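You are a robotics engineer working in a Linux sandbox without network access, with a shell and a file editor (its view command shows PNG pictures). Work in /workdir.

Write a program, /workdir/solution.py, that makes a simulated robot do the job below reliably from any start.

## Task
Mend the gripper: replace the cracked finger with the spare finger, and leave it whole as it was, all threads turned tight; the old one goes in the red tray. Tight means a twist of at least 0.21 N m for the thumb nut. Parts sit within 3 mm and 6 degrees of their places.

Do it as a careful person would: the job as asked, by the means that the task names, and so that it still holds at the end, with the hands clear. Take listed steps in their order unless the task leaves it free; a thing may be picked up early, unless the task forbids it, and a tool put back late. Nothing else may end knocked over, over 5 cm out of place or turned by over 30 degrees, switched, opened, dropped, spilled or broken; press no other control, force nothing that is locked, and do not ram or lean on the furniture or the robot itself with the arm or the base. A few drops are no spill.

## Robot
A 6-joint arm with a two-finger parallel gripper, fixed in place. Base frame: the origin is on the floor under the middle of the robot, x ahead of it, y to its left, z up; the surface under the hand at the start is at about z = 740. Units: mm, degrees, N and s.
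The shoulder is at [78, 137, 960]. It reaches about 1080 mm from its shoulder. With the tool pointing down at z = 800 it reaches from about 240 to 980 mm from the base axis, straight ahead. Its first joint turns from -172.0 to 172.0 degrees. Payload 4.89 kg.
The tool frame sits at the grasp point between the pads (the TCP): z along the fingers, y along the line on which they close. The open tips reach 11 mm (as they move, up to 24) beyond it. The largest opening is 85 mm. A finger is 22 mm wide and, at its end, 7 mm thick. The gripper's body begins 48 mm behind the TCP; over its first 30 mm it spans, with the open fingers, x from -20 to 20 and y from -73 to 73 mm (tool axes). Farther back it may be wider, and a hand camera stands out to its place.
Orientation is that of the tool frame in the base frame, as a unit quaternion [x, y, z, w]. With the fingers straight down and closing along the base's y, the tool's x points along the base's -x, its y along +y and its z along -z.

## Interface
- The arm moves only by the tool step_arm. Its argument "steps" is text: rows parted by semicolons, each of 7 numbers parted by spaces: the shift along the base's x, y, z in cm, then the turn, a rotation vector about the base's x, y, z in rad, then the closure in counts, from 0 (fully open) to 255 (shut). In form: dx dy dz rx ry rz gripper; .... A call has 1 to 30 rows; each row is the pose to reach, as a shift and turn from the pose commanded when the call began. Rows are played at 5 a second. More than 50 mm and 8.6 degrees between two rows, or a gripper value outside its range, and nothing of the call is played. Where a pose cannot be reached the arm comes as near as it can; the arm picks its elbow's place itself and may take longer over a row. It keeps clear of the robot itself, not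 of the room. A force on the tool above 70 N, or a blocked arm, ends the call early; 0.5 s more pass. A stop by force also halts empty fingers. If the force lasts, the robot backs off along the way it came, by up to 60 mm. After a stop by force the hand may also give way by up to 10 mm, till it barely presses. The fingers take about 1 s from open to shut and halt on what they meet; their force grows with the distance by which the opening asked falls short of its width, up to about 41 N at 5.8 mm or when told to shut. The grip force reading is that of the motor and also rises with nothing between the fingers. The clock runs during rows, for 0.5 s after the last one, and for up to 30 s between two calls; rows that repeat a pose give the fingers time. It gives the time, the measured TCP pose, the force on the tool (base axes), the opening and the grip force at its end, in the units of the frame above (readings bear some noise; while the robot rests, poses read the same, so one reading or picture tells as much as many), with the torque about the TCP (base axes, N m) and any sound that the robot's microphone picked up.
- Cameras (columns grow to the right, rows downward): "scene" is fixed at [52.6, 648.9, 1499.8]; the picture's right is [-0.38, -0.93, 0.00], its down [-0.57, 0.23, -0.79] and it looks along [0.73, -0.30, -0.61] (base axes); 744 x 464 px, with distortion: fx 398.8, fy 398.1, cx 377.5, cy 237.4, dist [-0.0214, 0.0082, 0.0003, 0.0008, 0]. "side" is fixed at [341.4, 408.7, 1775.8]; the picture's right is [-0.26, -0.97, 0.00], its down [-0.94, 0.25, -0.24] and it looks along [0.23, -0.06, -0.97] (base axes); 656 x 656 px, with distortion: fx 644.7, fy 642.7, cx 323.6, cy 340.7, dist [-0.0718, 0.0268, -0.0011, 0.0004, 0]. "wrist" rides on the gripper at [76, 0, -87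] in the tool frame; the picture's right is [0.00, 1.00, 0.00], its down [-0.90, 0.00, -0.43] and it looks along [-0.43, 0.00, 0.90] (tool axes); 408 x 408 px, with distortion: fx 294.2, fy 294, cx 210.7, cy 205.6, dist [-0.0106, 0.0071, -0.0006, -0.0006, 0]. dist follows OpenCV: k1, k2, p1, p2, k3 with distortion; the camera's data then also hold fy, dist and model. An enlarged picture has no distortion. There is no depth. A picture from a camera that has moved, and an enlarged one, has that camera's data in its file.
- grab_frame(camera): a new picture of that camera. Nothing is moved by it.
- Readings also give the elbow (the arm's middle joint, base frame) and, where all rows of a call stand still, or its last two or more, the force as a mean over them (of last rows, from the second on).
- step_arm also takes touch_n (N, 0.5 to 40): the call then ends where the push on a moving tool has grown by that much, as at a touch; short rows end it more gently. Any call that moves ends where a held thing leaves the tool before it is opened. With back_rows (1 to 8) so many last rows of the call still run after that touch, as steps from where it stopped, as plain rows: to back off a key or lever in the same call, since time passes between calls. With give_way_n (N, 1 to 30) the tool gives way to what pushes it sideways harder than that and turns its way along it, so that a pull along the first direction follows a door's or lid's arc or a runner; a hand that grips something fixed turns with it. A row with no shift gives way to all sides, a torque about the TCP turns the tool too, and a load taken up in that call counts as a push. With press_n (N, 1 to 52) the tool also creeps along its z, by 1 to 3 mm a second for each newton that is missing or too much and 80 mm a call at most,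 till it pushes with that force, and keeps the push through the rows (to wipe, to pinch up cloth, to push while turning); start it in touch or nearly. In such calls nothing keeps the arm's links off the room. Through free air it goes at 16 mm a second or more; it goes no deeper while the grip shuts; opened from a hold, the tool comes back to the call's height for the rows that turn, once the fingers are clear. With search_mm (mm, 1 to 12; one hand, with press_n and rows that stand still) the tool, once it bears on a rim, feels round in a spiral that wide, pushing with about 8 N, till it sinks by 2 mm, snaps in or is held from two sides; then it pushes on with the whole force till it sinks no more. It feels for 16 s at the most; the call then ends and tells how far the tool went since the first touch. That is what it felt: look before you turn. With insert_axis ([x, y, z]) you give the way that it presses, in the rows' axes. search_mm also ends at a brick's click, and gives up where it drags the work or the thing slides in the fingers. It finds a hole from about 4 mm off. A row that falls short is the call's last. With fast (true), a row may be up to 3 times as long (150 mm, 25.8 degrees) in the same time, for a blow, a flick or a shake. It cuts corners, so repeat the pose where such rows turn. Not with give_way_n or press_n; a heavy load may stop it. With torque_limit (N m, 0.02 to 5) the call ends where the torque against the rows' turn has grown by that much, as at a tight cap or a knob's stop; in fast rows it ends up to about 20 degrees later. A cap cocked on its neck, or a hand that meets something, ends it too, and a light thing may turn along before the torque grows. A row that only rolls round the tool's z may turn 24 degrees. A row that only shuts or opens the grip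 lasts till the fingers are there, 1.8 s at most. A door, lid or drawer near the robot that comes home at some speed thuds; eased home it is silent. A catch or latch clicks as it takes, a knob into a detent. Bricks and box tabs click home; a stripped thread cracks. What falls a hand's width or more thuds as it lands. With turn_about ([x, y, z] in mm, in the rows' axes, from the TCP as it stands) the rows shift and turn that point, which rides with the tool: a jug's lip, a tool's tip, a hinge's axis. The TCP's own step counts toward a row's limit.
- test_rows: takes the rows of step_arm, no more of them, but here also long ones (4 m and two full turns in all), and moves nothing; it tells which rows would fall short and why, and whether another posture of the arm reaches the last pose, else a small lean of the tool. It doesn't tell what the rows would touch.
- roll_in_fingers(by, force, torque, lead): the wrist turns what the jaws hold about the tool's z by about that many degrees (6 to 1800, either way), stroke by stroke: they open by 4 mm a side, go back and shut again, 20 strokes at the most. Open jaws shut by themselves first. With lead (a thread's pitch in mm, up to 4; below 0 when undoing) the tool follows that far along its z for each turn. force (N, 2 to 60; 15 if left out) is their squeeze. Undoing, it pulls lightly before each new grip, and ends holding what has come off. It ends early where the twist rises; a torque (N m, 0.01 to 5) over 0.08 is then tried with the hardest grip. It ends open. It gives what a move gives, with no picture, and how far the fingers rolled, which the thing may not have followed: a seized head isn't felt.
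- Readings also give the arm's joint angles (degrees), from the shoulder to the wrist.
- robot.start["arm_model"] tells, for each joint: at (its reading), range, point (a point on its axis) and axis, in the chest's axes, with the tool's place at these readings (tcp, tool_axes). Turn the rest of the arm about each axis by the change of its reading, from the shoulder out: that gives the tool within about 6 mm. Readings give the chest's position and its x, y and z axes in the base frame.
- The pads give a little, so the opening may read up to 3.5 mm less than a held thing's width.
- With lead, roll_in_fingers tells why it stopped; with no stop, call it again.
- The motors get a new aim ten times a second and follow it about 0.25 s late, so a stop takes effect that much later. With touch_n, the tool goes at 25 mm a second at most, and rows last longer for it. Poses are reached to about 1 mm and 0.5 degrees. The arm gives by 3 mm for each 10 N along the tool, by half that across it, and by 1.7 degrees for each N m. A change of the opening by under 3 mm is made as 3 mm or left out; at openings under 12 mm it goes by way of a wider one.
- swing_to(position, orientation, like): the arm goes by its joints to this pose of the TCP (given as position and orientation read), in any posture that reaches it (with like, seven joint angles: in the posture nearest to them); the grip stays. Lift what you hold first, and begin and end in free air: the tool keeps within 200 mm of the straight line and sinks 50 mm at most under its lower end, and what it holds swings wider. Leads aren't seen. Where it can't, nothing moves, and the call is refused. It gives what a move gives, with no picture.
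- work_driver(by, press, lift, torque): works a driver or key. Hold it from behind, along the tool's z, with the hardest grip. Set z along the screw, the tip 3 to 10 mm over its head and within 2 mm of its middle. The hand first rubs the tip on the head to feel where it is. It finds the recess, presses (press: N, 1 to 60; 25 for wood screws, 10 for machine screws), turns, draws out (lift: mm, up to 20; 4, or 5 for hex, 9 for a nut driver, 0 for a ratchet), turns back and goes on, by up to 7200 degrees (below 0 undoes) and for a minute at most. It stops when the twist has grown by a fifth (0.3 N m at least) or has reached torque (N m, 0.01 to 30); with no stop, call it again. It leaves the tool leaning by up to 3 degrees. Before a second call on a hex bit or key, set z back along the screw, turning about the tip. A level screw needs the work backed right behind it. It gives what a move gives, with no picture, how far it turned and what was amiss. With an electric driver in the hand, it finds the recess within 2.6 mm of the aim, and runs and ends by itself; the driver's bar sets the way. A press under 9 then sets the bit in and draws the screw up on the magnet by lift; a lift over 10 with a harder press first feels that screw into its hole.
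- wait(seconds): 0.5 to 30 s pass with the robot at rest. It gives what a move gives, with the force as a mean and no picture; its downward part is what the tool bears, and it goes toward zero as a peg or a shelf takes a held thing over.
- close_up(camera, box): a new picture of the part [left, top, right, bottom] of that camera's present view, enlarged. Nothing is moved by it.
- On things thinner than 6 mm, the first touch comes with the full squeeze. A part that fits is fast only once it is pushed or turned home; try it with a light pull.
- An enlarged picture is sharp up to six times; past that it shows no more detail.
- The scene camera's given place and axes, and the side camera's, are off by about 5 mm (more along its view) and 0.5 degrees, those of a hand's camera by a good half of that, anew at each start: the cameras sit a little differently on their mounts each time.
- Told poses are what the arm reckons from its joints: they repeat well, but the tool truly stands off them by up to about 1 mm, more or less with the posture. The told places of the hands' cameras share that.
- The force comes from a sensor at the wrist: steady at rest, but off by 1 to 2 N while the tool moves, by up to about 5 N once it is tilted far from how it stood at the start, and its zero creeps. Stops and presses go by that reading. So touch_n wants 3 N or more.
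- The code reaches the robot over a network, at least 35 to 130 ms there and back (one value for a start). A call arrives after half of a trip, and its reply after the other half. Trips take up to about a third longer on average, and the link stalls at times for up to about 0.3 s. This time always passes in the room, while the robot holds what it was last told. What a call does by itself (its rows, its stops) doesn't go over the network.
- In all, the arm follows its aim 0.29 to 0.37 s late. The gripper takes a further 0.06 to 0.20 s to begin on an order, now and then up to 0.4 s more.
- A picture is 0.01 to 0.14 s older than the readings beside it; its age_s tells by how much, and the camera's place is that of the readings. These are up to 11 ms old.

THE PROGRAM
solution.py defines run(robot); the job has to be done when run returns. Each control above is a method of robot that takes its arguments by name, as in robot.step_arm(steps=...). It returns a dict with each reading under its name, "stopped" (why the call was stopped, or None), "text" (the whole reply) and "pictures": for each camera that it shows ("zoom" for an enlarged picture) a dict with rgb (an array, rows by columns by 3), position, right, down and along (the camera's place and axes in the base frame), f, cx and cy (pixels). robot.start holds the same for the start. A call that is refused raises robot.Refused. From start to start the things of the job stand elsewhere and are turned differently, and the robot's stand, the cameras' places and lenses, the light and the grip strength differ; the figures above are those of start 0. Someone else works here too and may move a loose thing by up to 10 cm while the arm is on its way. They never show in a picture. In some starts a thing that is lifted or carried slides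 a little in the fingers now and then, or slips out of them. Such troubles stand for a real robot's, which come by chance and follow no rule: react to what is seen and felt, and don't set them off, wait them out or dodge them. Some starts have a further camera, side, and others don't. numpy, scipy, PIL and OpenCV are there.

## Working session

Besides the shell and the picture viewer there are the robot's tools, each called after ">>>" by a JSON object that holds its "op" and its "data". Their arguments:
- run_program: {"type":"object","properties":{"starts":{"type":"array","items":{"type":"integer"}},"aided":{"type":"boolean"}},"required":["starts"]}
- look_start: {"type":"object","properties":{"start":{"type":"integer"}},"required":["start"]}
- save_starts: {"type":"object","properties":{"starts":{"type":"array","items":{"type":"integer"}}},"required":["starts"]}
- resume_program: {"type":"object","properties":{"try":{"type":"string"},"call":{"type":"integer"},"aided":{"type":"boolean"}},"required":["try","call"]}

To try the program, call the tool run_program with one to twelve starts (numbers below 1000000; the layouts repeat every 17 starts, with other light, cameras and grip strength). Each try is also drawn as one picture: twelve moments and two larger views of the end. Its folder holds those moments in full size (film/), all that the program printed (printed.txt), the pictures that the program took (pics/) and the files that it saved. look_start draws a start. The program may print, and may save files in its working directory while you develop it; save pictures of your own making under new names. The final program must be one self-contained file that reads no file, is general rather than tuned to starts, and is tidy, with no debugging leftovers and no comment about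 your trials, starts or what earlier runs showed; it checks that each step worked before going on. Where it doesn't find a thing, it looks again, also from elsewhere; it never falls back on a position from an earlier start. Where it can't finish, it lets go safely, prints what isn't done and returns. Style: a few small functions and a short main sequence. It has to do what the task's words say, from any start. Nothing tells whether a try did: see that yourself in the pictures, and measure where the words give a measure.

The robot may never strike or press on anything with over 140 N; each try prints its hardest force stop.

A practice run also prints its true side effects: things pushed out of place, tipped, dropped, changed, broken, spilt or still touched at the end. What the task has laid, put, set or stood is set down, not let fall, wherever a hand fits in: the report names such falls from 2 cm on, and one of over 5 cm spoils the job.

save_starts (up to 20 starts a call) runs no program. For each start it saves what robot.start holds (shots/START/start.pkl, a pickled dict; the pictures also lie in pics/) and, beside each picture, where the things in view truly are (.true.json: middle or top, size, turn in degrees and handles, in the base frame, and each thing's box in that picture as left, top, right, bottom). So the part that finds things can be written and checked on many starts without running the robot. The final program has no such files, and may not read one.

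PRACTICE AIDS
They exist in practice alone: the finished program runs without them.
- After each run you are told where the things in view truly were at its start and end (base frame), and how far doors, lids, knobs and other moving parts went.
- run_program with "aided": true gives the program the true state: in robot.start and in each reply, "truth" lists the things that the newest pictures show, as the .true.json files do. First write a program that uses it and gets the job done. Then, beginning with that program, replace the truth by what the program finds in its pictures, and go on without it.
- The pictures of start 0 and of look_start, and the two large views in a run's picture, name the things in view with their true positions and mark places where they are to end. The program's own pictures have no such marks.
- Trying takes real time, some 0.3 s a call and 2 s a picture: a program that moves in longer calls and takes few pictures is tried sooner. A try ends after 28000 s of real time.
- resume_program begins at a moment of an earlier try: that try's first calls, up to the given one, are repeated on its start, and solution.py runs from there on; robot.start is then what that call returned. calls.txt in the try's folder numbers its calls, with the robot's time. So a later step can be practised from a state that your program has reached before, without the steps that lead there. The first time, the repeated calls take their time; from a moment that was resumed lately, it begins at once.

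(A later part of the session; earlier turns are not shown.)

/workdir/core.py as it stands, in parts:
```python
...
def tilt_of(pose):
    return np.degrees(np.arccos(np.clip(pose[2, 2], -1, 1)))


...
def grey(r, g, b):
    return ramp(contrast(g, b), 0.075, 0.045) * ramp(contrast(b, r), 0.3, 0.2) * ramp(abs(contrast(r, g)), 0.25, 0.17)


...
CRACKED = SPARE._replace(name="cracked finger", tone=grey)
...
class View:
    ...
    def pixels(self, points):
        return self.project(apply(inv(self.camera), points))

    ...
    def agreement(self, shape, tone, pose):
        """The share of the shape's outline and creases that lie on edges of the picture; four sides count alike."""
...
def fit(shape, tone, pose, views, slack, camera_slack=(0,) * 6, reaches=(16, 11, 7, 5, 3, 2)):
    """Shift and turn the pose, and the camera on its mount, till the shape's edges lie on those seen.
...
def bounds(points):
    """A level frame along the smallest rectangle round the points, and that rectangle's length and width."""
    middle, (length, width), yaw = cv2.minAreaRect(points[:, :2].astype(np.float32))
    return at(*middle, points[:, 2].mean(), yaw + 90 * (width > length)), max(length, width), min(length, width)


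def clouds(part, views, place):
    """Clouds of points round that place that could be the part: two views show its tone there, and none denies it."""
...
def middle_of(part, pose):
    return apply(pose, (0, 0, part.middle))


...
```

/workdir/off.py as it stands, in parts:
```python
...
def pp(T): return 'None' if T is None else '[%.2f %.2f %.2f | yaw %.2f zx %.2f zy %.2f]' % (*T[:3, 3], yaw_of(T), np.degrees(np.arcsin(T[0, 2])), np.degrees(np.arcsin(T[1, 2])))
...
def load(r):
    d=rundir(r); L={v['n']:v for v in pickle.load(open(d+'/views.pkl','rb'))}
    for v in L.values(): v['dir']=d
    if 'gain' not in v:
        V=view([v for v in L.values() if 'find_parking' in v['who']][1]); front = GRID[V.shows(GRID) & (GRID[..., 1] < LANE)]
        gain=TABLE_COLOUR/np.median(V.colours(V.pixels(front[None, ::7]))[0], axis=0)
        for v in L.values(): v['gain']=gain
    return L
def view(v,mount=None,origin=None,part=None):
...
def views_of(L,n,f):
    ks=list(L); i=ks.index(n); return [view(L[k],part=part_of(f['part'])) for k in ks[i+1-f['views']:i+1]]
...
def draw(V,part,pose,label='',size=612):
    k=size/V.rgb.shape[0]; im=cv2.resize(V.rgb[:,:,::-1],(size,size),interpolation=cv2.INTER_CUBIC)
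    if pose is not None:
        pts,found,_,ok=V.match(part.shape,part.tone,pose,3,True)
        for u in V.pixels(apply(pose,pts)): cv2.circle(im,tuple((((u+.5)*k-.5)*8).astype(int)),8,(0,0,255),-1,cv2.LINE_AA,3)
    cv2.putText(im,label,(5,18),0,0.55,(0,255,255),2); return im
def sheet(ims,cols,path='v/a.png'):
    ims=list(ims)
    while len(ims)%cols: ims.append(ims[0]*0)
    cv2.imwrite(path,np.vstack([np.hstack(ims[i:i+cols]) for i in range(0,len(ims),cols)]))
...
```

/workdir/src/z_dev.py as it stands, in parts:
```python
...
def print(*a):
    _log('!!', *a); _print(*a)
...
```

```bash
cd /workdir && cat lg.sh tl.sh gl.sh e8.py; for s in 5 8; do echo == $s; grep -n -E "^(##|!!|>>|<<|    fit)" runs/028_start$s/log.txt | awk '/## DROP/{c++} c>=1' | cut -c1-200 | tail -45; done
```

```text
#!/bin/sh
# short story of a run
grep -E '^(##|!!|    fit|>> (turn_up|grasp|lower)|<< (lower|grasp))|STOP stopped.*(left|force above)|short|grasp/move r2  .*g[0-9][0-9]' runs/$1/log.txt | sed -E 's/ real [0-9]+//; s/\([0-9.]+s\) //; s/truth centre/T/; s/(left|right) thumb //g; s/keeper |spare |cracked //g; s/ F\[.*\] M\[[^]]*\]//; s/([0-9]\.[0-9])[0-9]+/\1/g; s/agree //; s/  +/ /g' | cut -c1-${2:-170}
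#!/bin/sh
# story after the last staged drop
./lg.sh $1 400 | awk '/^## DROP/{buf=""} {buf=buf $0 "\n"} END{printf "%s", buf}' | grep -v "^>> lower\|^<< grasp\|^!! Stopped\|^!! calls" | sed -E "s/^>> turn_up \['[a-z]+', '[^']*', /TU /; s/^>> grasp \['[a-z]+', '[^']*', /G /; s/\.[0-9]//g; s/ \| / /g; s/\[0 0 0\]//" | head -${2:-12} | cut -c1-${3:-130}
#!/bin/sh
# the last calls before each failed grip
grep -B4 "could not be gripped" runs/$1/log.txt | grep -E "grasp/move" | grep -v " r[4-9]  \[" | sed -E "s/ t[0-9]+ [a-z_\/]+ / /; s/\.[0-9]+//g; s/ M\[[^]]*\]//; s/stopped in row/row/; s/; the commanded.*//; s/\{.*\}/T/" | cut -c1-150 | head -${2:-6}
from off import *
# usage: e8.py size cols run:first:count ...   views after the given call, with the fit drawn
size,cols=int(sys.argv[1]),int(sys.argv[2]); ims=[]
for a in sys.argv[3:]:
    r,s,spec=a.split(':'); L=load(r+':'+s)
    for one in spec.split(','):
        first,count=map(int,(one+'+1').split('+')[:2])
        for n in [k for k in L if k>=first][:count]:
            v=L[n]; f=fit_of(L,n); V=view(v,part=f and part_of(f['part']))
            ims.append(draw(V,f and PARTS[f['part']],f and f['pose'],'%s:%d%s'%(s,n,' FAIL' if f and f['pose'] is None else ''),size))
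sheet(ims,cols)
== 5
397:>> turn_up ['cracked finger', '[130.39 -53.45 21.10 | yaw -156.67 zx 64.31 zy 25.18]', 'plain False w55 [163.44 -60.43 25.92 | yaw -64.72 zx 19.09 zy -43.84]'] real 793
398:>> grasp ['cracked finger', '[130.39 -53.45 21.10 | yaw -156.67 zx 64.31 zy 25.18]', '[163.44 -60.43 25.92 | yaw 115.28 zx -19.09 zy 43.84]', ''] real 793
407:!! Setback: the cracked finger could not be gripped.
408:>> find_parking [] real 808
416:<< find_parking None
418:>> take_off ['cracked finger'] real 819
419:>> search ['cracked finger', ''] real 819
435:    fit cracked finger [134.60 -49.60 21.47 | yaw -152.52 zx 57.38 zy 32.21] tilt 95 agree [0.64 0.43 0.61] (5.1s) truth centre [158.04 -35.2   19.  ] yaw -148 tilt 96 z [-5. 43.]
436:<< search [134.60 -49.60 21.47 | yaw -152.52 zx 57.38 zy 32.21]
438:>> turn_up ['cracked finger', '[134.60 -49.60 21.47 | yaw -152.52 zx 57.38 zy 32.21]', 'plain False w55 [168.26 -52.47 34.36 | yaw -57.67 zx 24.19 zy -40.34]'] real 854
439:>> grasp ['cracked finger', '[134.60 -49.60 21.47 | yaw -152.52 zx 57.38 zy 32.21]', '[168.26 -52.47 34.36 | yaw 122.33 zx -24.19 zy 40.34]', ''] real 854
447:!! Setback: the cracked finger could not be gripped.
448:>> find_parking [] real 870
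456:<< find_parking None
458:>> take_off ['cracked finger'] real 880
459:>> search ['cracked finger', ''] real 880
475:    fit cracked finger None tilt -1 agree [0.05 0.05 0.04] (4.8s) truth centre [158.04 -35.2   19.  ] yaw -148 tilt 96 z [-5. 43.]
483:    fit cracked finger None tilt -1 agree [0.06 0.04 0.14] (4.9s) truth centre [158.04 -35.2   19.  ] yaw -148 tilt 96 z [-5. 43.]
491:    fit cracked finger None tilt -1 agree [0.05 0.1  0.02] (5.3s) truth centre [158.04 -35.2   19.  ] yaw -148 tilt 96 z [-5. 43.]
499:    fit cracked finger None tilt -1 agree [0.11 0.05 0.14] (7.6s) truth centre [158.04 -35.2   19.  ] yaw -148 tilt 96 z [-5. 43.]
507:    fit cracked finger None tilt -1 agree [0.02 0.01 0.02] (5.7s) truth centre [158.04 -35.2   19.  ] yaw -148 tilt 96 z [-5. 43.]
515:    fit cracked finger None tilt -1 agree [0.   0.04 0.05] (7.4s) truth centre [158.04 -35.2   19.  ] yaw -148 tilt 96 z [-5. 43.]
523:    fit cracked finger None tilt -1 agree [0.1  0.04 0.06] (7.2s) truth centre [158.04 -35.2   19.  ] yaw -148 tilt 96 z [-5. 43.]
531:    fit cracked finger None tilt -1 agree [0.05 0.02 0.  ] (6.9s) truth centre [158.04 -35.2   19.  ] yaw -148 tilt 96 z [-5. 43.]
547:    fit cracked finger None tilt -1 agree [0.04 0.04 0.08] (9.5s) truth centre [158.04 -35.2   19.  ] yaw -148 tilt 96 z [-5. 43.]
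555:    fit cracked finger None tilt -1 agree [0.04 0.05 0.1 ] (7.7s) truth centre [158.04 -35.2   19.  ] yaw -148 tilt 96 z [-5. 43.]
563:    fit cracked finger None tilt -1 agree [0.03 0.06 0.07] (5.0s) truth centre [158.04 -35.2   19.  ] yaw -148 tilt 96 z [-5. 43.]
571:    fit cracked finger None tilt -1 agree [0.07 0.06 0.1 ] (4.8s) truth centre [158.04 -35.2   19.  ] yaw -148 tilt 96 z [-5. 43.]
587:    fit cracked finger None tilt -1 agree [0.05 0.09 0.11] (7.6s) truth centre [158.04 -35.2   19.  ] yaw -148 tilt 96 z [-5. 43.]
595:    fit cracked finger None tilt -1 agree [0.05 0.06 0.  ] (7.2s) truth centre [158.04 -35.2   19.  ] yaw -148 tilt 96 z [-5. 43.]
603:    fit cracked finger None tilt -1 agree [0. 0. 0.] (8.7s) truth centre [158.04 -35.2   19.  ] yaw -148 tilt 96 z [-5. 43.]
611:    fit cracked finger None tilt -1 agree [0. 0. 0.] (8.5s) truth centre [158.04 -35.2   19.  ] yaw -148 tilt 96 z [-5. 43.]
627:    fit cracked finger None tilt -1 agree [0.03 0.1  0.12] (7.5s) truth centre [158.04 -35.2   19.  ] yaw -148 tilt 96 z [-5. 43.]
635:    fit cracked finger None tilt -1 agree [0.12 0.11 0.19] (8.0s) truth centre [158.04 -35.2   19.  ] yaw -148 tilt 96 z [-5. 43.]
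643:    fit cracked finger None tilt -1 agree [0.07 0.02 0.02] (7.8s) truth centre [158.04 -35.2   19.  ] yaw -148 tilt 96 z [-5. 43.]
651:    fit cracked finger None tilt -1 agree [0.06 0.03 0.  ] (8.0s) truth centre [158.04 -35.2   19.  ] yaw -148 tilt 96 z [-5. 43.]
667:    fit cracked finger None tilt -1 agree [0.07 0.08 0.12] (7.6s) truth centre [158.04 -35.2   19.  ] yaw -148 tilt 96 z [-5. 43.]
675:    fit cracked finger None tilt -1 agree [0.05 0.04 0.07] (8.0s) truth centre [158.04 -35.2   19.  ] yaw -148 tilt 96 z [-5. 43.]
683:    fit cracked finger None tilt -1 agree [0.03 0.   0.07] (6.6s) truth centre [158.04 -35.2   19.  ] yaw -148 tilt 96 z [-5. 43.]
691:    fit cracked finger None tilt -1 agree [0.02 0.01 0.01] (8.4s) truth centre [158.04 -35.2   19.  ] yaw -148 tilt 96 z [-5. 43.]
699:    fit cracked finger None tilt -1 agree [0.01 0.01 0.01] (6.8s) truth centre [158.04 -35.2   19.  ] yaw -148 tilt 96 z [-5. 43.]
707:    fit cracked finger None tilt -1 agree [0.02 0.02 0.03] (8.5s) truth centre [158.04 -35.2   19.  ] yaw -148 tilt 96 z [-5. 43.]
723:    fit cracked finger None tilt -1 agree [0.11 0.13 0.03] (6.5s) truth centre [158.04 -35.2   19.  ] yaw -148 tilt 96 z [-5. 43.]
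739:    fit cracked finger None tilt -1 agree [0.03 0.07 0.  ] (6.6s) truth centre [158.04 -35.2   19.  ] yaw -148 tilt 96 z [-5. 43.]
740:!! calls 593 sim 1593.3 real 1662
== 8
300:<< grasp [0.00 0.00 38.00 | yaw 0.00 zx 0.00 zy -0.00]
302:>> allow_for_slide [] real 573
304:    fit cracked finger [65.33 -0.62 71.95 | yaw -0.54 zx -0.05 zy -0.09] tilt 0 agree [0.74] (0.6s) truth centre [ 64.13  -0.51 101.  ] yaw -1 tilt 0 z [ 73. 129.]
305:<< allow_for_slide [0.00 0.00 38.00 | yaw 0.00 zx 0.00 zy -0.00]
306:>> lower ['[65.00 0.00 52.00 | yaw 0.00 zx 0.00 zy 0.00]', ''] real 575
310:<< lower 0.0
312:>> is_seated ['cracked finger'] real 581
320:    fit cracked finger [65.51 -0.17 52.27 | yaw -0.51 zx 0.12 zy -0.07] tilt 0 agree [0.79 0.73 0.79] (0.7s) truth centre [64.13 -0.51 80.  ] yaw 0 tilt 0 z [ 52. 108.]
321:<< is_seated True
322:<< put_on None
323:>> take_off ['cracked finger'] real 590
324:>> grasp ['cracked finger', '[65.51 -0.17 52.27 | yaw -0.51 zx 0.12 zy -0.07]', '[65.59 -0.22 90.27 | yaw 179.49 zx -0.12 zy 0.07]', ''] real 590
331:<< grasp [-0.00 0.00 38.00 | yaw -0.00 zx -0.00 zy 0.00]
332:## DROP cracked finger [65.51 -42.04 73.06 | yaw -0.51 zx 0.12 zy -0.07]
335:!! Setback: the cracked finger did not get to its place.
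336:>> find_parking [] real 601
345:<< find_parking None
347:>> take_off ['cracked finger'] real 612
348:>> search ['cracked finger', ''] real 612
364:    fit cracked finger None tilt -1 agree [0.15 0.14 0.2 ] (4.8s) truth centre [ 76.18 -33.73  36.  ] yaw -26 tilt 0 z [ 8. 64.]
372:    fit cracked finger None tilt -1 agree [0.1  0.07 0.1 ] (5.8s) truth centre [ 76.18 -33.73  36.  ] yaw -26 tilt 0 z [ 8. 64.]
380:    fit cracked finger None tilt -1 agree [0.03 0.04 0.02] (5.6s) truth centre [ 76.18 -33.73  36.  ] yaw -26 tilt 0 z [ 8. 64.]
388:    fit cracked finger None tilt -1 agree [0.02 0.02 0.01] (5.1s) truth centre [ 76.18 -33.73  36.  ] yaw -26 tilt 0 z [ 8. 64.]
396:    fit cracked finger None tilt -1 agree [0.03 0.02 0.03] (5.1s) truth centre [ 76.18 -33.73  36.  ] yaw -26 tilt 0 z [ 8. 64.]
404:    fit cracked finger None tilt -1 agree [0.04 0.03 0.07] (5.6s) truth centre [ 76.18 -33.73  36.  ] yaw -26 tilt 0 z [ 8. 64.]
420:    fit cracked finger None tilt -1 agree [0.09 0.08 0.04] (7.1s) truth centre [ 76.18 -33.73  36.  ] yaw -26 tilt 0 z [ 8. 64.]
428:    fit cracked finger None tilt -1 agree [0.14 0.15 0.19] (5.0s) truth centre [ 76.18 -33.73  36.  ] yaw -26 tilt 0 z [ 8. 64.]
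436:    fit cracked finger None tilt -1 agree [0.02 0.02 0.07] (6.2s) truth centre [ 76.18 -33.73  36.  ] yaw -26 tilt 0 z [ 8. 64.]
444:    fit cracked finger None tilt -1 agree [0.02 0.03 0.06] (8.9s) truth centre [ 76.18 -33.73  36.  ] yaw -26 tilt 0 z [ 8. 64.]
452:    fit cracked finger None tilt -1 agree [0.01 0.04 0.07] (6.1s) truth centre [ 76.18 -33.73  36.  ] yaw -26 tilt 0 z [ 8. 64.]
468:    fit cracked finger None tilt -1 agree [0.04 0.1  0.06] (6.1s) truth centre [ 76.18 -33.73  36.  ] yaw -26 tilt 0 z [ 8. 64.]
476:    fit cracked finger None tilt -1 agree [0.02 0.03 0.03] (5.4s) truth centre [ 76.18 -33.73  36.  ] yaw -26 tilt 0 z [ 8. 64.]
492:    fit cracked finger None tilt -1 agree [0.15 0.12 0.17] (9.3s) truth centre [ 76.18 -33.73  36.  ] yaw -26 tilt 0 z [ 8. 64.]
500:    fit cracked finger None tilt -1 agree [0.08 0.01 0.05] (6.7s) truth centre [ 76.18 -33.73  36.  ] yaw -26 tilt 0 z [ 8. 64.]
508:    fit cracked finger None tilt -1 agree [0.19 0.05 0.09] (5.1s) truth centre [ 76.18 -33.73  36.  ] yaw -26 tilt 0 z [ 8. 64.]
524:    fit cracked finger None tilt -1 agree [0.1  0.12 0.02] (5.4s) truth centre [ 76.18 -33.73  36.  ] yaw -26 tilt 0 z [ 8. 64.]
540:    fit cracked finger None tilt -1 agree [0.   0.03 0.07] (5.0s) truth centre [ 76.18 -33.73  36.  ] yaw -26 tilt 0 z [ 8. 64.]
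548:    fit cracked finger None tilt -1 agree [0.04 0.05 0.1 ] (4.8s) truth centre [ 76.18 -33.73  36.  ] yaw -26 tilt 0 z [ 8. 64.]
556:    fit cracked finger None tilt -1 agree [0.03 0.04 0.03] (5.0s) truth centre [ 76.18 -33.73  36.  ] yaw -26 tilt 0 z [ 8. 64.]
564:    fit cracked finger None tilt -1 agree [0.22 0.12 0.06] (5.6s) truth centre [ 76.18 -33.73  36.  ] yaw -26 tilt 0 z [ 8. 64.]
572:    fit cracked finger None tilt -1 agree [0.08 0.04 0.07] (3.3s) truth centre [ 76.18 -33.73  36.  ] yaw -26 tilt 0 z [ 8. 64.]
581:    fit cracked finger None tilt -1 agree [0.15 0.08 0.06] (5.4s) truth centre [ 76.18 -33.73  36.  ] yaw -26 tilt 0 z [ 8. 64.]
597:    fit cracked finger None tilt -1 agree [0.06 0.06 0.05] (5.8s) truth centre [ 76.18 -33.73  36.  ] yaw -26 tilt 0 z [ 8. 64.]
605:    fit cracked finger None tilt -1 agree [0.03 0.   0.04] (6.4s) truth centre [ 76.18 -33.73  36.  ] yaw -26 tilt 0 z [ 8. 64.]
606:!! calls 480 sim 1260.6 real 1297
```

```bash
cd /workdir && cat off.py; grep -n -E "grab_frame|close_up" runs/028_start5/log.txt | sed -n '60,90p' | tr '\n' ';' | cut -c1-1500; echo; sed -n '380,396p;420,435p' runs/028_start5/log.txt | grep -v "move r" | cut -c1-200; sed -n '348,364p' runs/028_start8/log.txt | grep -v "move r" | cut -c1-200
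```

```text
from core import *
import pickle,sys,time,glob
np.set_printoptions(precision=2,suppress=True,linewidth=200)
PARTS={p.name:p for p in (*NUTS,PLATE,SPARE,CRACKED,RED_TRAY,GREEN_TRAY,*STAND)}
def part_of(n): return PARTS.get(n,SPARE._replace(name=n))
def pp(T): return 'None' if T is None else '[%.2f %.2f %.2f | yaw %.2f zx %.2f zy %.2f]' % (*T[:3, 3], yaw_of(T), np.degrees(np.arcsin(T[0, 2])), np.degrees(np.arcsin(T[1, 2])))
def rundir(r): return glob.glob('runs/%03d_start%s'%(int(str(r).split(':')[0]),(str(r)+':*').split(':')[1]))[0]
def load(r):
    d=rundir(r); L={v['n']:v for v in pickle.load(open(d+'/views.pkl','rb'))}
    for v in L.values(): v['dir']=d
    if 'gain' not in v:
        V=view([v for v in L.values() if 'find_parking' in v['who']][1]); front = GRID[V.shows(GRID) & (GRID[..., 1] < LANE)]
        gain=TABLE_COLOUR/np.median(V.colours(V.pixels(front[None, ::7]))[0], axis=0)
        for v in L.values(): v['gain']=gain
    return L
def view(v,mount=None,origin=None,part=None):
    pic=dict(v['pic'],rgb=cv2.imread(v['dir']+'/x_%03d.png'%v['n'])[:,:,::-1].copy())
    o=v['origin'] if origin is None else origin
    tool=inv(o)@v['origin']@v['tool']; B=Body(hand_shape(v['width']).planes[:-1]).placed(tool)
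    A=Body()
    if part:
        P={part_of(n):q for n,q in {'rail':np.eye(4),'hub':np.eye(4),'foot':np.eye(4),**v['places']}.items() if n!=part.name}
        B=sum((p.shape.placed(q) for p,q in P.items()),B+LEAFLET); A=sum((p.shape.placed(q) for p,q in P.items() if p.tone is part.tone),A)
    V=View(pic,tool@(v['mount'] if mount is None else mount),v.get('gain',1),B,A); V.rgb=pic['rgb']; V.tool=tool; return V
def fit_of(L,n):
    ks=list(L); i=ks.index(n)
    for j in range(3):
        if i+j<len(ks):
            for f in L[ks[i+j]].get('fits',[]):
                if f['views']>j: return f
def views_of(L,n,f):
    ks=list(L); i=ks.index(n); return [view(L[k],part=part_of(f['part'])) for k in ks[i+1-f['views']:i+1]]
def truth_of(v,part,near):
    out=[]
    for t in v['truth'] or []:
        if t['name'] in part.name or (part is SPARE and 'spare' in t['name']):
            c=apply(inv(v['origin']),t['centre']); out.append((norm(c-near),c,t['tilt'],wrap(t['yaw']-yaw_of(v['origin']))))
    return min(out,key=lambda o:o[0]) if out else None
def draw(V,part,pose,label='',size=612):
    k=size/V.rgb.shape[0]; im=cv2.resize(V.rgb[:,:,::-1],(size,size),interpolation=cv2.INTER_CUBIC)
    if pose is not None:
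        pts,found,_,ok=V.match(part.shape,part.tone,pose,3,True)
        for u in V.pixels(apply(pose,pts)): cv2.circle(im,tuple((((u+.5)*k-.5)*8).astype(int)),8,(0,0,255),-1,cv2.LINE_AA,3)
    cv2.putText(im,label,(5,18),0,0.55,(0,255,255),2); return im
def sheet(ims,cols,path='v/a.png'):
    ims=list(ims)
    while len(ims)%cols: ims.append(ims[0]*0)
    cv2.imwrite(path,np.vstack([np.hstack(ims[i:i+cols]) for i in range(0,len(ims),cols)]))
if __name__=='__main__':
    L=load(sys.argv[1]); size=int(sys.argv[2]); cols=int(sys.argv[3]); ims=[]
    for n in ([int(a) for a in sys.argv[4:]] or L):
        v=L[n]; f=fit_of(L,n); V=view(v,part=f and part_of(f['part']))
        ims.append(draw(V,f and PARTS[f['part']],f and (f['pose'] if f['pose'] is not None else f['guesses'][0]),'%d %s%s'%(n,v['who'].split('/')[-3],' FAIL' if f and f['pose'] is None else ''),size))
    sheet(ims,cols)
374:279 grab_frame survey/look_round/look;376:281 grab_frame survey/look_round/look;378:283 grab_frame survey/look_round/look;381:286 close_up look_round/close_look/look;383:288 close_up look_round/close_look/look;385:290 close_up look_round/close_look/look;389:293 close_up look_round/close_look/look;391:295 close_up look_round/close_look/look;393:297 close_up look_round/close_look/look;411:308 grab_frame survey/look_round/look;413:310 grab_frame survey/look_round/look;415:312 grab_frame survey/look_round/look;423:316 grab_frame survey/look_round/look;425:318 grab_frame survey/look_round/look;427:320 grab_frame survey/look_round/look;430:323 close_up look_round/close_look/look;432:325 close_up look_round/close_look/look;434:327 close_up look_round/close_look/look;451:337 grab_frame survey/look_round/look;453:339 grab_frame survey/look_round/look;455:341 grab_frame survey/look_round/look;463:345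 grab_frame survey/look_round/look;465:347 grab_frame survey/look_round/look;467:349 grab_frame survey/look_round/look;470:352 close_up look_round/close_look/look;472:354 close_up look_round/close_look/look;474:356 close_up look_round/close_look/look;478:359 close_up look_round/close_look/look;480:361 close_up look_round/close_look/look;482:363 close_up look_round/close_look/look;486:366 close_up look_round/close_look/look;

286 close_up look_round/close_look/look
288 close_up look_round/close_look/look
290 close_up look_round/close_look/look
    fit cracked finger None tilt -1 agree [0.06 0.16 0.02] (7.6s) truth centre [155.05 -42.2   19.  ] yaw -155 tilt 96 z [-5. 43.]
293 close_up look_round/close_look/look
295 close_up look_round/close_look/look
297 close_up look_round/close_look/look
    fit cracked finger [130.39 -53.45 21.10 | yaw -156.67 zx 64.31 zy 25.18] tilt 95 agree [0.71 0.59 0.64] (6.8s) truth centre [155.05 -42.2   19.  ] yaw -155 tilt 96 z [-5. 43.]
<< search [130.39 -53.45 21.10 | yaw -156.67 zx 64.31 zy 25.18]
    trays ['None', '[286.95 -73.96 0.00 | yaw 5.44 zx 0.00 zy 0.00]']
316 grab_frame survey/look_round/look
318 grab_frame survey/look_round/look
320 grab_frame survey/look_round/look
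323 close_up look_round/close_look/look
325 close_up look_round/close_look/look
327 close_up look_round/close_look/look
    fit cracked finger [134.60 -49.60 21.47 | yaw -152.52 zx 57.38 zy 32.21] tilt 95 agree [0.64 0.43 0.61] (5.1s) truth centre [158.04 -35.2   19.  ] yaw -148 tilt 96 z [-5. 43.]
>> search ['cracked finger', ''] real 612
252 grab_frame survey/look_round/look
254 grab_frame survey/look_round/look
256 grab_frame survey/look_round/look
259 close_up look_round/close_look/look
261 close_up look_round/close_look/look
263 close_up look_round/close_look/look
    fit cracked finger None tilt -1 agree [0.15 0.14 0.2 ] (4.8s) truth centre [ 76.18 -33.73  36.  ] yaw -26 tilt 0 z [ 8. 64.]
```

```bash
cd /workdir && python e8.py 400 3 28:5:293+3,345+3 28:8:252+3
```

```text
(no output)
```

View /workdir/v/a.png

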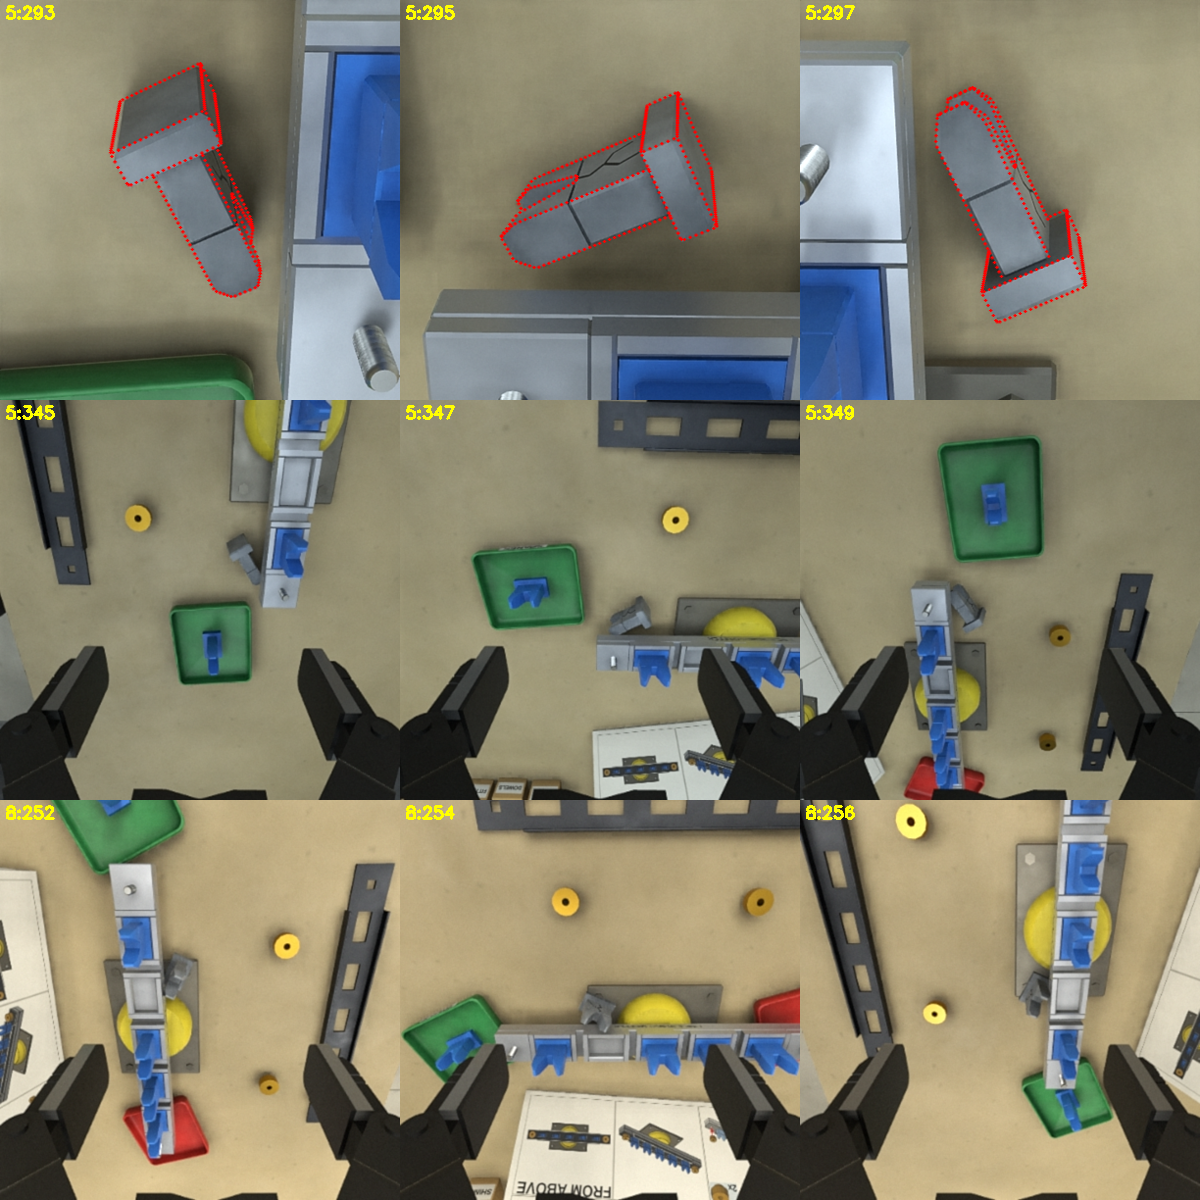

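```bash
cd /workdir && cat > e18.py <<'E'
from off import *
ims=[]
for r,ns,c in (('28:5',(345,347,349),(158,-35,19)),('28:8',(252,254,256),(76,-34,36))):
    L=load(r); Vs=[view(L[n],part=CRACKED) for n in ns]
    for cl in clouds(CRACKED,Vs,np.array(c)): print(r,cl.mean(0),len(cl),bounds(cl)[1:])
    for V in Vs:
        u=V.pixels(np.array(c,float)).astype(int); t=grey(*np.moveaxis(V.image,-1,0))
        sl=(slice(max(u[1]-50,0),u[1]+50),slice(max(u[0]-50,0),u[0]+50))
        ims.append(cv2.resize(np.clip(V.image[sl][:,:,::-1],0,255).astype(np.uint8),(300,300)))
        ims.append(cv2.resize(np.dstack([(t[sl]*255).astype(np.uint8)]*3),(300,300)))
        print(V.image[u[1],u[0]],L[ns[0]]['gain'])
sheet(ims,6)
E
python e18.py
```

```text
28:5 [-42.96 -46.98  28.61] 506 (65.75959777832031, 35.51018142700195)
28:5 [  27.21 -205.4   118.79] 514 (55.45448303222656, 42.93250274658203)
28:5 [62.16 42.18 24.98] 355 (60.0, 24.0)
28:5 [ 54.36   5.72 119.13] 78 (48.066619873046875, 17.708751678466797)
28:5 [ 64.21 -55.19 125.06] 125 (32.0, 24.0)
28:5 [ 82.17 -44.09  17.71] 70 (28.0, 12.0)
28:5 [141.06 109.19 111.8 ] 1176 (108.0, 52.0)
28:5 [135.96 -44.18  86.67] 51 (25.223705291748047, 14.55213737487793)
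28:5 [153.87 -36.69  17.38] 917 (53.740108489990234, 28.284269332885742)
[107.32 110.   111.64] [1.03 0.96 0.91]
[86.33 86.66 83.36] [1.03 0.96 0.91]
[94.08 94.81 95.97] [1.03 0.96 0.91]
28:8 [-109.13 -212.53   72.  ] 60 (30.410520553588867, 10.733125686645508)
28:8 [-54.31 -42.39  29.03] 543 (52.0, 36.0)
28:8 [-52.79  40.96  26.32] 162 (52.0, 20.0)
28:8 [ 28.89 -51.28 128.09] 94 (40.0, 20.0)
28:8 [58.72 40.66 25.01] 265 (56.0, 20.0)
28:8 [ 74.24 -38.96  34.21] 1054 (48.0, 36.0)
[102.53 104.21 106.48] [0.91 0.91 0.92]
[79.75 80.66 81.6 ] [0.91 0.91 0.92]
[100.58 101.25  99.89] [0.91 0.91 0.92]
```

```bash
cd /workdir && cat > e19.py <<'E'
from off import *
for r,c in (('28:5',(158,-35,19)),('28:8',(76,-34,36))):
    L=load(r)
    for n,v in L.items():
        for f in v.get('fits',[]):
            if f['pose'] is None and f['part']=='cracked finger':
                m=middle_of(CRACKED,f['guesses'][0]); print(r,n,m.round(),'***' if norm(m-c)<25 else '')
E
python e19.py | awk '{printf "%s; ", $0}'
```

```text
28:5 149 [ 62. -40.  27.] ; 28:5 247 [ 82. -52. 112.] ; 28:5 254 [ 56. -38.  27.] ; 28:5 290 [134. -48.  96.] ; 28:5 356 [155. -35.  27.] ***; 28:5 363 [ 79. -40.  27.] ; 28:5 370 [ 59. -54. 125.] ; 28:5 377 [ 54.   6. 118.] ; 28:5 384 [57. 42. 27.] ; 28:5 391 [142. 102. 112.] ; 28:5 398 [  25. -202.  119.] ; 28:5 405 [-41. -40.  28.] ; 28:5 420 [151. -40.  27.] ***; 28:5 427 [83. 40. 28.] ; 28:5 434 [163. 131. 136.] ; 28:5 441 [118. 124. 132.] ; 28:5 456 [156. -36.  27.] ***; 28:5 463 [  96. -104.  120.] ; 28:5 470 [122.  16.  27.] ; 28:5 477 [ 436. -340.  121.] ; 28:5 492 [158. -37.  27.] ***; 28:5 499 [ 68. -30. 105.] ; 28:5 506 [54. 38. 27.] ; 28:5 513 [-24.  41.  27.] ; 28:5 528 [150. -25.  27.] ***; 28:5 535 [ 66. -42.  27.] ; 28:5 542 [-60. -48.  27.] ; 28:5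 549 [-64. -80.  66.] ; 28:5 556 [ 164. -338.  122.] ; 28:5 563 [-160. -340.  116.] ; 28:5 578 [-168.  129.  116.] ; 28:5 593 [ -98. -104.  126.] ; 28:8 263 [ 75. -40.  35.] ***; 28:8 270 [ 25. -48. 129.] ; 28:8 277 [57. 42. 27.] ; 28:8 284 [-55. -40.  29.] ; 28:8 291 [-53.  40.  27.] ; 28:8 298 [-107. -211.   75.] ; 28:8 313 [ 62. -40.  38.] ***; 28:8 320 [  6. -32. 122.] ; 28:8 327 [54. 38. 27.] ; 28:8 334 [-54. -40.  29.] ; 28:8 341 [-58.  38.  27.] ; 28:8 356 [ 72. -46.  38.] ***; 28:8 363 [ 158. -340.  124.] ; 28:8 378 [ 76. -40.  36.] ***; 28:8 385 [87. 38. 28.] ; 28:8 392 [138. 112. 113.] ; 28:8 407 [ 106. -246.  140.] ; 28:8 422 [-62. -40.  27.] ; 28:8 429 [-87.  38.  31.] ; 28:8 436 [-36. 105.  80.] ; 28:8 443 [-148.  119.  125.] ; 28:8 450 [-335.  223.  133.] ; 28:8 458 [-370.  248.  105.] ; 28:8 473 [-102. -104.  132.] ; 28:8 480 [-433. -335.  118.] ; 
```

```bash
cd /workdir && cat > e20.py <<'E'
from off import *
ims=[]
for r,ns in (('28:5',(356,420)),('28:8',(263,356))):
    L=load(r)
    for n in ns:
        f=L[n]['fits'][0]; Vs=views_of(L,n,f); res=[]
        for g,reaches in product(f['guesses'],((4,3,2),(24,16,11,7,5,3,2))):
            pose,_=fit(CRACKED.shape,grey,g,Vs,f['slack'],reaches=reaches)
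            a=[V.agreement(CRACKED.shape,grey,pose) for V in Vs]; res.append((np.mean(a),a,pose))
        res.sort(key=lambda x:-x[0])
        for m,a,p in res[:3]: print(r,n,round(m,2),np.array(a),pp(p),round(tilt_of(p)))
        ims+=[draw(V,CRACKED,res[0][2],'%s:%d'%(r,n),330) for V in Vs]
sheet(ims,3)
E
python e20.py
```

```text
28:5 356 0.5 [0.5  0.42 0.6 ] [134.89 -49.86 21.27 | yaw -149.23 zx 57.22 zy 32.31] 95
28:5 356 0.22 [0.11 0.28 0.27] [172.36 -17.72 19.14 | yaw 107.99 zx -45.02 zy -44.90] 92
28:5 356 0.2 [0.12 0.16 0.31] [135.08 -52.27 22.32 | yaw -159.07 zx 49.63 zy 39.53] 97
28:5 420 0.19 [0.09 0.25 0.25] [172.28 -17.16 18.55 | yaw 97.89 zx -44.68 zy -45.11] 93
28:5 420 0.19 [0.24 0.18 0.16] [130.59 -53.20 17.94 | yaw 119.55 zx 55.99 zy 34.01] 90
28:5 420 0.15 [0.2  0.14 0.13] [167.11 -11.59 27.04 | yaw -38.32 zx -35.37 zy -53.25] 99
28:8 263 0.23 [0.24 0.14 0.31] [75.39 -36.29 7.83 | yaw -89.91 zx -4.79 zy -1.08] 5
28:8 263 0.23 [0.24 0.15 0.31] [75.45 -36.29 7.79 | yaw 90.00 zx -4.91 zy -1.10] 5
28:8 263 0.23 [0.2  0.33 0.15] [74.72 -35.12 5.17 | yaw 137.35 zx 1.45 zy -2.24] 3
28:8 356 0.29 [0.3  0.37 0.21] [65.21 -0.84 51.22 | yaw 0.32 zx 1.00 zy 1.05] 1
28:8 356 0.29 [0.28 0.32 0.26] [66.51 -2.82 52.82 | yaw -0.22 zx 1.76 zy 3.83] 4
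28:8 356 0.21 [0.17 0.22 0.23] [73.42 -43.12 12.21 | yaw -160.85 zx 0.82 zy -0.42] 1
```

View /workdir/v/a.png

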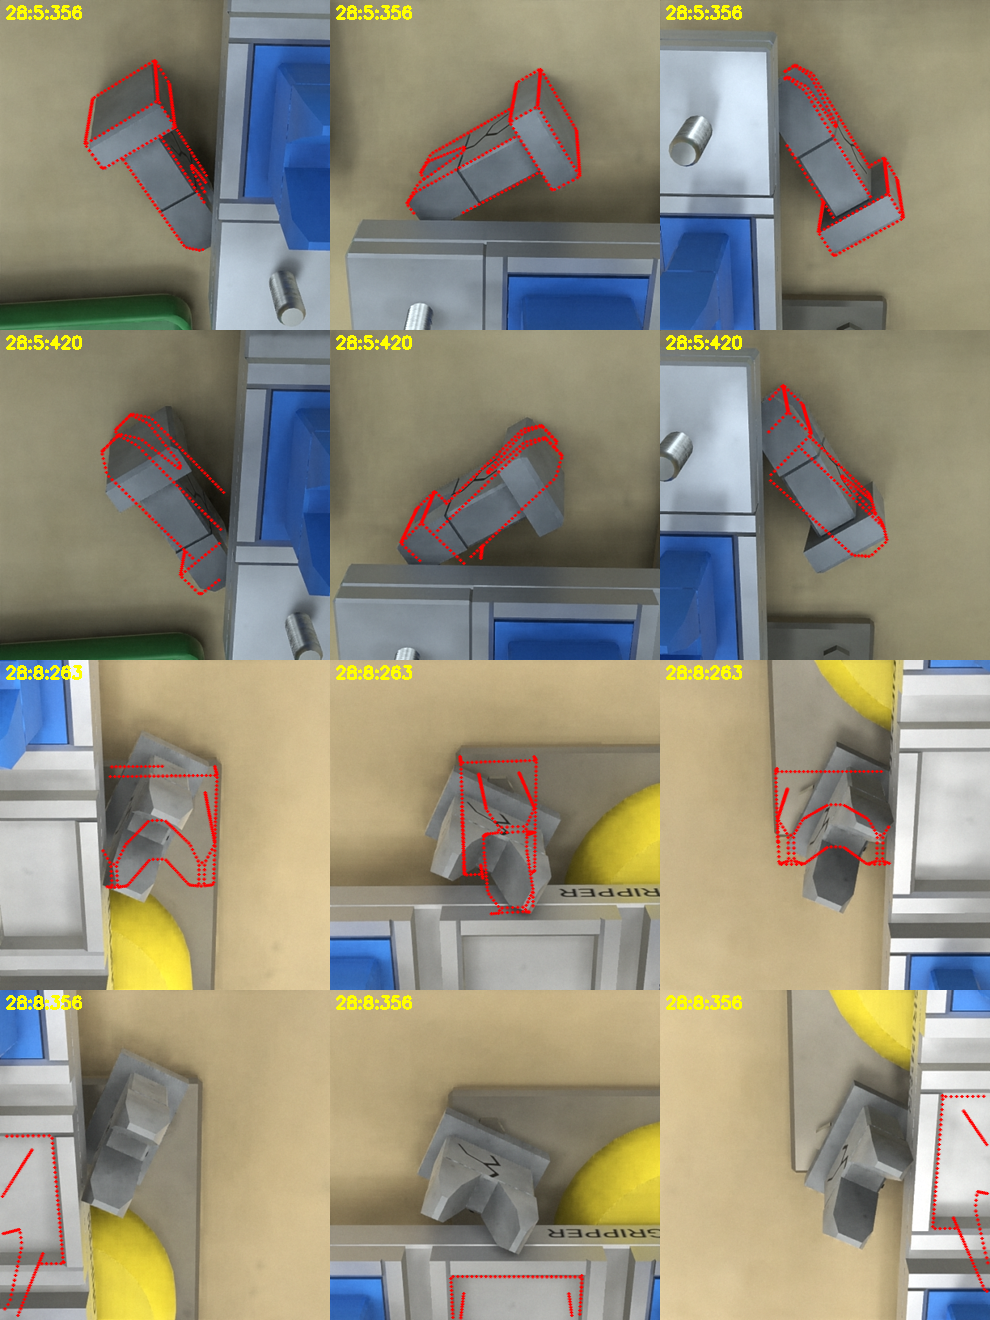

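```bash
cd /workdir && sed -n '397,407p;438,447p' runs/028_start5/log.txt | cut -c1-330; for s in 0 6 11 13 5 8; do echo "== $s"; grep -E "^(## DROP|!! Set|>> turn_up)" runs/028_start$s/log.txt | sed -E "s/ real [0-9]+//; s/\.[0-9]+//g; s/^>> turn_up \['[a-z]+ finger', /TU /" | grep -v "did not get" | cut -c1-150; done
```

```text
>> turn_up ['cracked finger', '[130.39 -53.45 21.10 | yaw -156.67 zx 64.31 zy 25.18]', 'plain False w55 [163.44 -60.43 25.92 | yaw -64.72 zx 19.09 zy -43.84]'] real 793
>> grasp ['cracked finger', '[130.39 -53.45 21.10 | yaw -156.67 zx 64.31 zy 25.18]', '[163.44 -60.43 25.92 | yaw 115.28 zx -19.09 zy 43.84]', ''] real 793
298 t806 turn_up/grasp/move r1  [155.75 -42.80 149.80 | yaw 179.73 zx -0.24 zy -0.08] F[0.4, -0.5, 0.5] M[0.09, 0.05, -0.05] w68.1 g0  
299 t812 grasp/travel/move r24  [169.57 -73.99 150.20 | yaw 27.46 zx 27.26 zy 14.32] F[-0.2, 1.6, 0.3] M[-0.17, -0.1, 0.02] w68.1 g0  
300 t816 grasp/travel/move r17  [177.99 -92.18 150.50 | yaw -64.96 zx 19.40 zy -44.15] F[-3.5, -1.0, 0.7] M[0.03, -0.36, -0.07] w68.1 g0  
301 t817 grasp/align/move r2  [177.89 -91.28 149.80 | yaw -64.80 zx 19.15 zy -43.66] F[-3.5, -1.2, 0.7] M[0.05, -0.37, -0.04] w68.1 g0  
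302 t818 grasp/align/move r2  [178.99 -91.28 149.70 | yaw -64.80 zx 19.15 zy -43.66] F[-3.6, -1.0, 0.6] M[0.02, -0.39, -0.06] w68.1 g0  
303 t824 turn_up/grasp/move r24 {'touch_n': 8} [163.86 -60.69 25.40 | yaw -64.80 zx 19.15 zy -43.66] F[-3.9, -1.0, 0.9] M[0.01, -0.4, -0.08] w68.1 g0  
304 t826 turn_up/grasp/move r2  [163.86 -60.69 25.40 | yaw -64.80 zx 19.15 zy -43.66] F[-3.9, -1.2, 0.6] M[0.04, -0.42, -0.07] w44.0 g0  
305 t828 turn_up/grasp/move r6  [178.29 -91.78 54.50 | yaw -64.80 zx 19.15 zy -43.66] F[-3.1, -0.8, 0.5] M[0.02, -0.36, -0.08] w68.1 g0  
!! Setback: the cracked finger could not be gripped.
>> turn_up ['cracked finger', '[134.60 -49.60 21.47 | yaw -152.52 zx 57.38 zy 32.21]', 'plain False w55 [168.26 -52.47 34.36 | yaw -57.67 zx 24.19 zy -40.34]'] real 854
>> grasp ['cracked finger', '[134.60 -49.60 21.47 | yaw -152.52 zx 57.38 zy 32.21]', '[168.26 -52.47 34.36 | yaw 122.33 zx -24.19 zy 40.34]', ''] real 854
328 t883 turn_up/grasp/move r1  [156.04 -33.60 149.80 | yaw 179.89 zx 0.24 zy 0.08] F[0.5, -0.8, 0.3] M[0.13, 0.08, -0.04] w68.1 g0  
329 t888 grasp/travel/move r24  [175.67 -64.58 150.30 | yaw 28.10 zx 27.97 zy 14.34] F[0.3, 1.9, 0.7] M[-0.21, -0.04, 0.08] w68.1 g0  
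330 t892 grasp/travel/move r16  [187.28 -82.27 150.40 | yaw -57.28 zx 24.09 zy -40.23] F[-3.6, -0.7, 0.6] M[0.01, -0.39, -0.14] w68.1 g0  
331 t893 grasp/align/move r2  [186.48 -80.87 149.20 | yaw -57.74 zx 24.36 zy -40.28] F[-3.9, -0.6, 0.3] M[0.01, -0.45, -0.17] w68.1 g0  
332 t894 grasp/align/move r2  [186.18 -82.17 150.20 | yaw -58.32 zx 24.09 zy -40.56] F[-3.5, -1.0, 0.5] M[0.04, -0.39, -0.11] w68.1 g0  
333 t900 turn_up/grasp/move r23 {'touch_n': 8} [170.56 -57.19 37.70 | yaw -58.63 zx 24.10 zy -40.35] F[-6.3, -0.6, -4.0] M[0.19, -0.32, -0.15] w67.7 g0 STOP stopped in row 23: the force on the tool changed by as much as was asked; the commanded pose now lies on the row's line, as far along as the tool got 
334 t902 turn_up/grasp/move r5  [189.39 -86.17 67.70 | yaw -58.32 zx 24.09 zy -40.56] F[-3.1, -1.0, 0.3] M[0.06, -0.37, -0.09] w68.1 g0  
!! Setback: the cracked finger could not be gripped.
== 0
## DROP cracked finger [65 -42 73 | yaw 180 zx 0 zy 0]
TU '[140 -72 14 | yaw 122 zx 57 zy 31]', 'plain False w58 [169 -68 22 | yaw 122 zx 0 zy 0]']
TU '[-26 -149 14 | yaw 89 zx 82 zy -0]', 'plain True w34 [5 -149 28 | yaw 179 zx 30 zy -0]']
## DROP cracked finger [64 -14 73 | yaw 179 zx -0 zy 0]
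## DROP cracked finger [65 -70 49 | yaw 179 zx -0 zy 0]
TU '[65 -78 15 | yaw 174 zx 5 zy 84]', 'plain False w42 [67 -63 40 | yaw -95 zx 0 zy 0]']
!! Setback: the cracked finger could not be gripped.
TU '[126 -142 14 | yaw 175 zx 4 zy 81]', 'plain False w34 [128 -115 25 | yaw 85 zx 0 zy 0]']
TU '[-27 -149 14 | yaw 89 zx 82 zy -0]', 'plain True w34 [5 -150 29 | yaw 179 zx 30 zy -0]']
!! Setback: the spare finger does not go into its place.
!! Setback: the spare finger does not go into its place.
## DROP spare finger [65 -42 73 | yaw 179 zx -0 zy 0]
TU '[44 -95 14 | yaw -56 zx -55 zy -33]', 'plain True w34 [17 -113 28 | yaw 34 zx -24 zy -16]']
## DROP spare finger [65 -28 73 | yaw 179 zx -0 zy 0]
TU '[9 -87 14 | yaw -37 zx -37 zy -51]', 'plain True w34 [-10 -112 28 | yaw 52 zx -17 zy -23]']
== 6
## DROP cracked finger [65 -56 73 | yaw 180 zx 0 zy 0]
TU '[65 -78 13 | yaw -1 zx -1 zy -82]', 'plain False w58 [76 -105 34 | yaw 178 zx 0 zy 0]']
!! Setback: the cracked finger could not be gripped.
TU '[64 -82 13 | yaw -2 zx -2 zy -82]', 'plain False w58 [75 -109 21 | yaw 177 zx 0 zy 0]']
TU '[-49 -149 13 | yaw 89 zx 82 zy -0]', 'plain True w34 [-17 -149 27 | yaw 179 zx 30 zy -0]']
## DROP cracked finger [64 -41 73 | yaw -179 zx 0 zy 0]
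TU '[63 -41 7 | yaw -179 zx -0 zy 0]', 'plain False w34 [63 -52 49 | yaw 90 zx -0 zy 0]']
## DROP cracked finger [64 -56 73 | yaw -179 zx -0 zy 0]
TU '[28 -83 13 | yaw 1 zx 1 zy -82]', 'plain True w34 [29 -115 27 | yaw 91 zx 0 zy -29]']
## DROP spare finger [64 -42 73 | yaw 179 zx -0 zy 0]
TU '[64 -42 8 | yaw 179 zx 0 zy 0]', 'plain False w34 [64 -54 46 | yaw -90 zx 0 zy 0]']
## DROP spare finger [65 -14 73 | yaw 179 zx -0 zy -0]
== 11
## DROP cracked finger [65 -28 73 | yaw 180 zx -0 zy -0]
TU '[122 -47 21 | yaw -172 zx 81 zy 6]', 'plain False w58 [150 -56 30 | yaw 97 zx 0 zy 0]']
TU '[-25 -149 21 | yaw -176 zx 84 zy 0]', 'plain True w14 [6 -149 28 | yaw -179 zx 30 zy 0]']
## DROP cracked finger [65 -70 49 | yaw -179 zx -0 zy 0]
## DROP cracked finger [64 -56 73 | yaw 179 zx -0 zy 0]
TU '[67 -82 13 | yaw -4 zx -4 zy -81]', 'plain True w34 [64 -114 28 | yaw 85 zx -2 zy -29]']
## DROP spare finger [65 -42 73 | yaw -179 zx 0 zy 0]
TU '[65 -43 7 | yaw 177 zx 0 zy 0]', 'plain False w34 [64 -55 45 | yaw 87 zx 0 zy 0]']
## DROP spare finger [64 -41 73 | yaw 179 zx -0 zy 0]
TU '[64 -41 8 | yaw 175 zx 0 zy 0]', 'plain False w34 [63 -62 47 | yaw 85 zx -3 zy -49]']
== 13
## DROP cracked finger [65 -70 49 | yaw 180 zx -0 zy 0]
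## DROP cracked finger [65 -27 73 | yaw 179 zx 0 zy 0]
TU '[121 -50 21 | yaw 147 zx 58 zy -31]', 'plain False w14 [148 -67 32 | yaw 148 zx 25 zy -15]']
!! Setback: the cracked finger could not be gripped.
TU '[121 -50 21 | yaw 148 zx 58 zy -31]', 'plain False w14 [148 -67 32 | yaw -31 zx 25 zy -15]']
!! Setback: the cracked finger could not be gripped.
TU '[121 -50 21 | yaw 146 zx 58 zy -31]', 'plain False w14 [144 -64 37 | yaw 148 zx 0 zy 0]']
TU '[-27 -150 21 | yaw -179 zx 84 zy -0]', 'plain True w14 [4 -150 29 | yaw 179 zx 30 zy -0]']
## DROP cracked finger [65 -27 73 | yaw -179 zx -0 zy 0]
TU '[70 -55 8 | yaw 141 zx 0 zy -0]', 'plain False w34 [66 -59 44 | yaw -128 zx -17 zy -23]']
## DROP spare finger [64 -27 73 | yaw 179 zx -0 zy -0]
TU '[71 -42 8 | yaw 14 zx 0 zy 0]', 'plain False w34 [74 -53 46 | yaw 104 zx 0 zy 0]']
## DROP spare finger [65 -42 73 | yaw -179 zx 0 zy 0]
TU '[65 -41 7 | yaw -176 zx -0 zy 0]', 'plain False w34 [66 -53 46 | yaw 93 zx -0 zy 0]']
== 5
## DROP cracked finger [65 -56 73 | yaw 180 zx 0 zy 0]
TU '[65 -84 14 | yaw 6 zx 6 zy -79]', 'plain True w34 [69 -116 28 | yaw 97 zx 3 zy -29]']
## DROP cracked finger [64 -27 73 | yaw 179 zx -0 zy -0]
TU '[126 -56 21 | yaw -162 zx 69 zy 20]', 'plain False w56 [157 -63 28 | yaw 110 zx 9 zy -27]']
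!! Setback: the cracked finger could not be gripped.
TU '[130 -53 21 | yaw -156 zx 64 zy 25]', 'plain False w55 [163 -60 25 | yaw -64 zx 19 zy -43]']
!! Setback: the cracked finger could not be gripped.
TU '[134 -49 21 | yaw -152 zx 57 zy 32]', 'plain False w55 [168 -52 34 | yaw -57 zx 24 zy -40]']
!! Setback: the cracked finger could not be gripped.
== 8
## DROP cracked finger [65 -14 73 | yaw -0 zx -0 zy 0]
## DROP cracked finger [67 -14 73 | yaw -0 zx 0 zy -0]
## DROP cracked finger [65 -42 73 | yaw -0 zx 0 zy -0]
```

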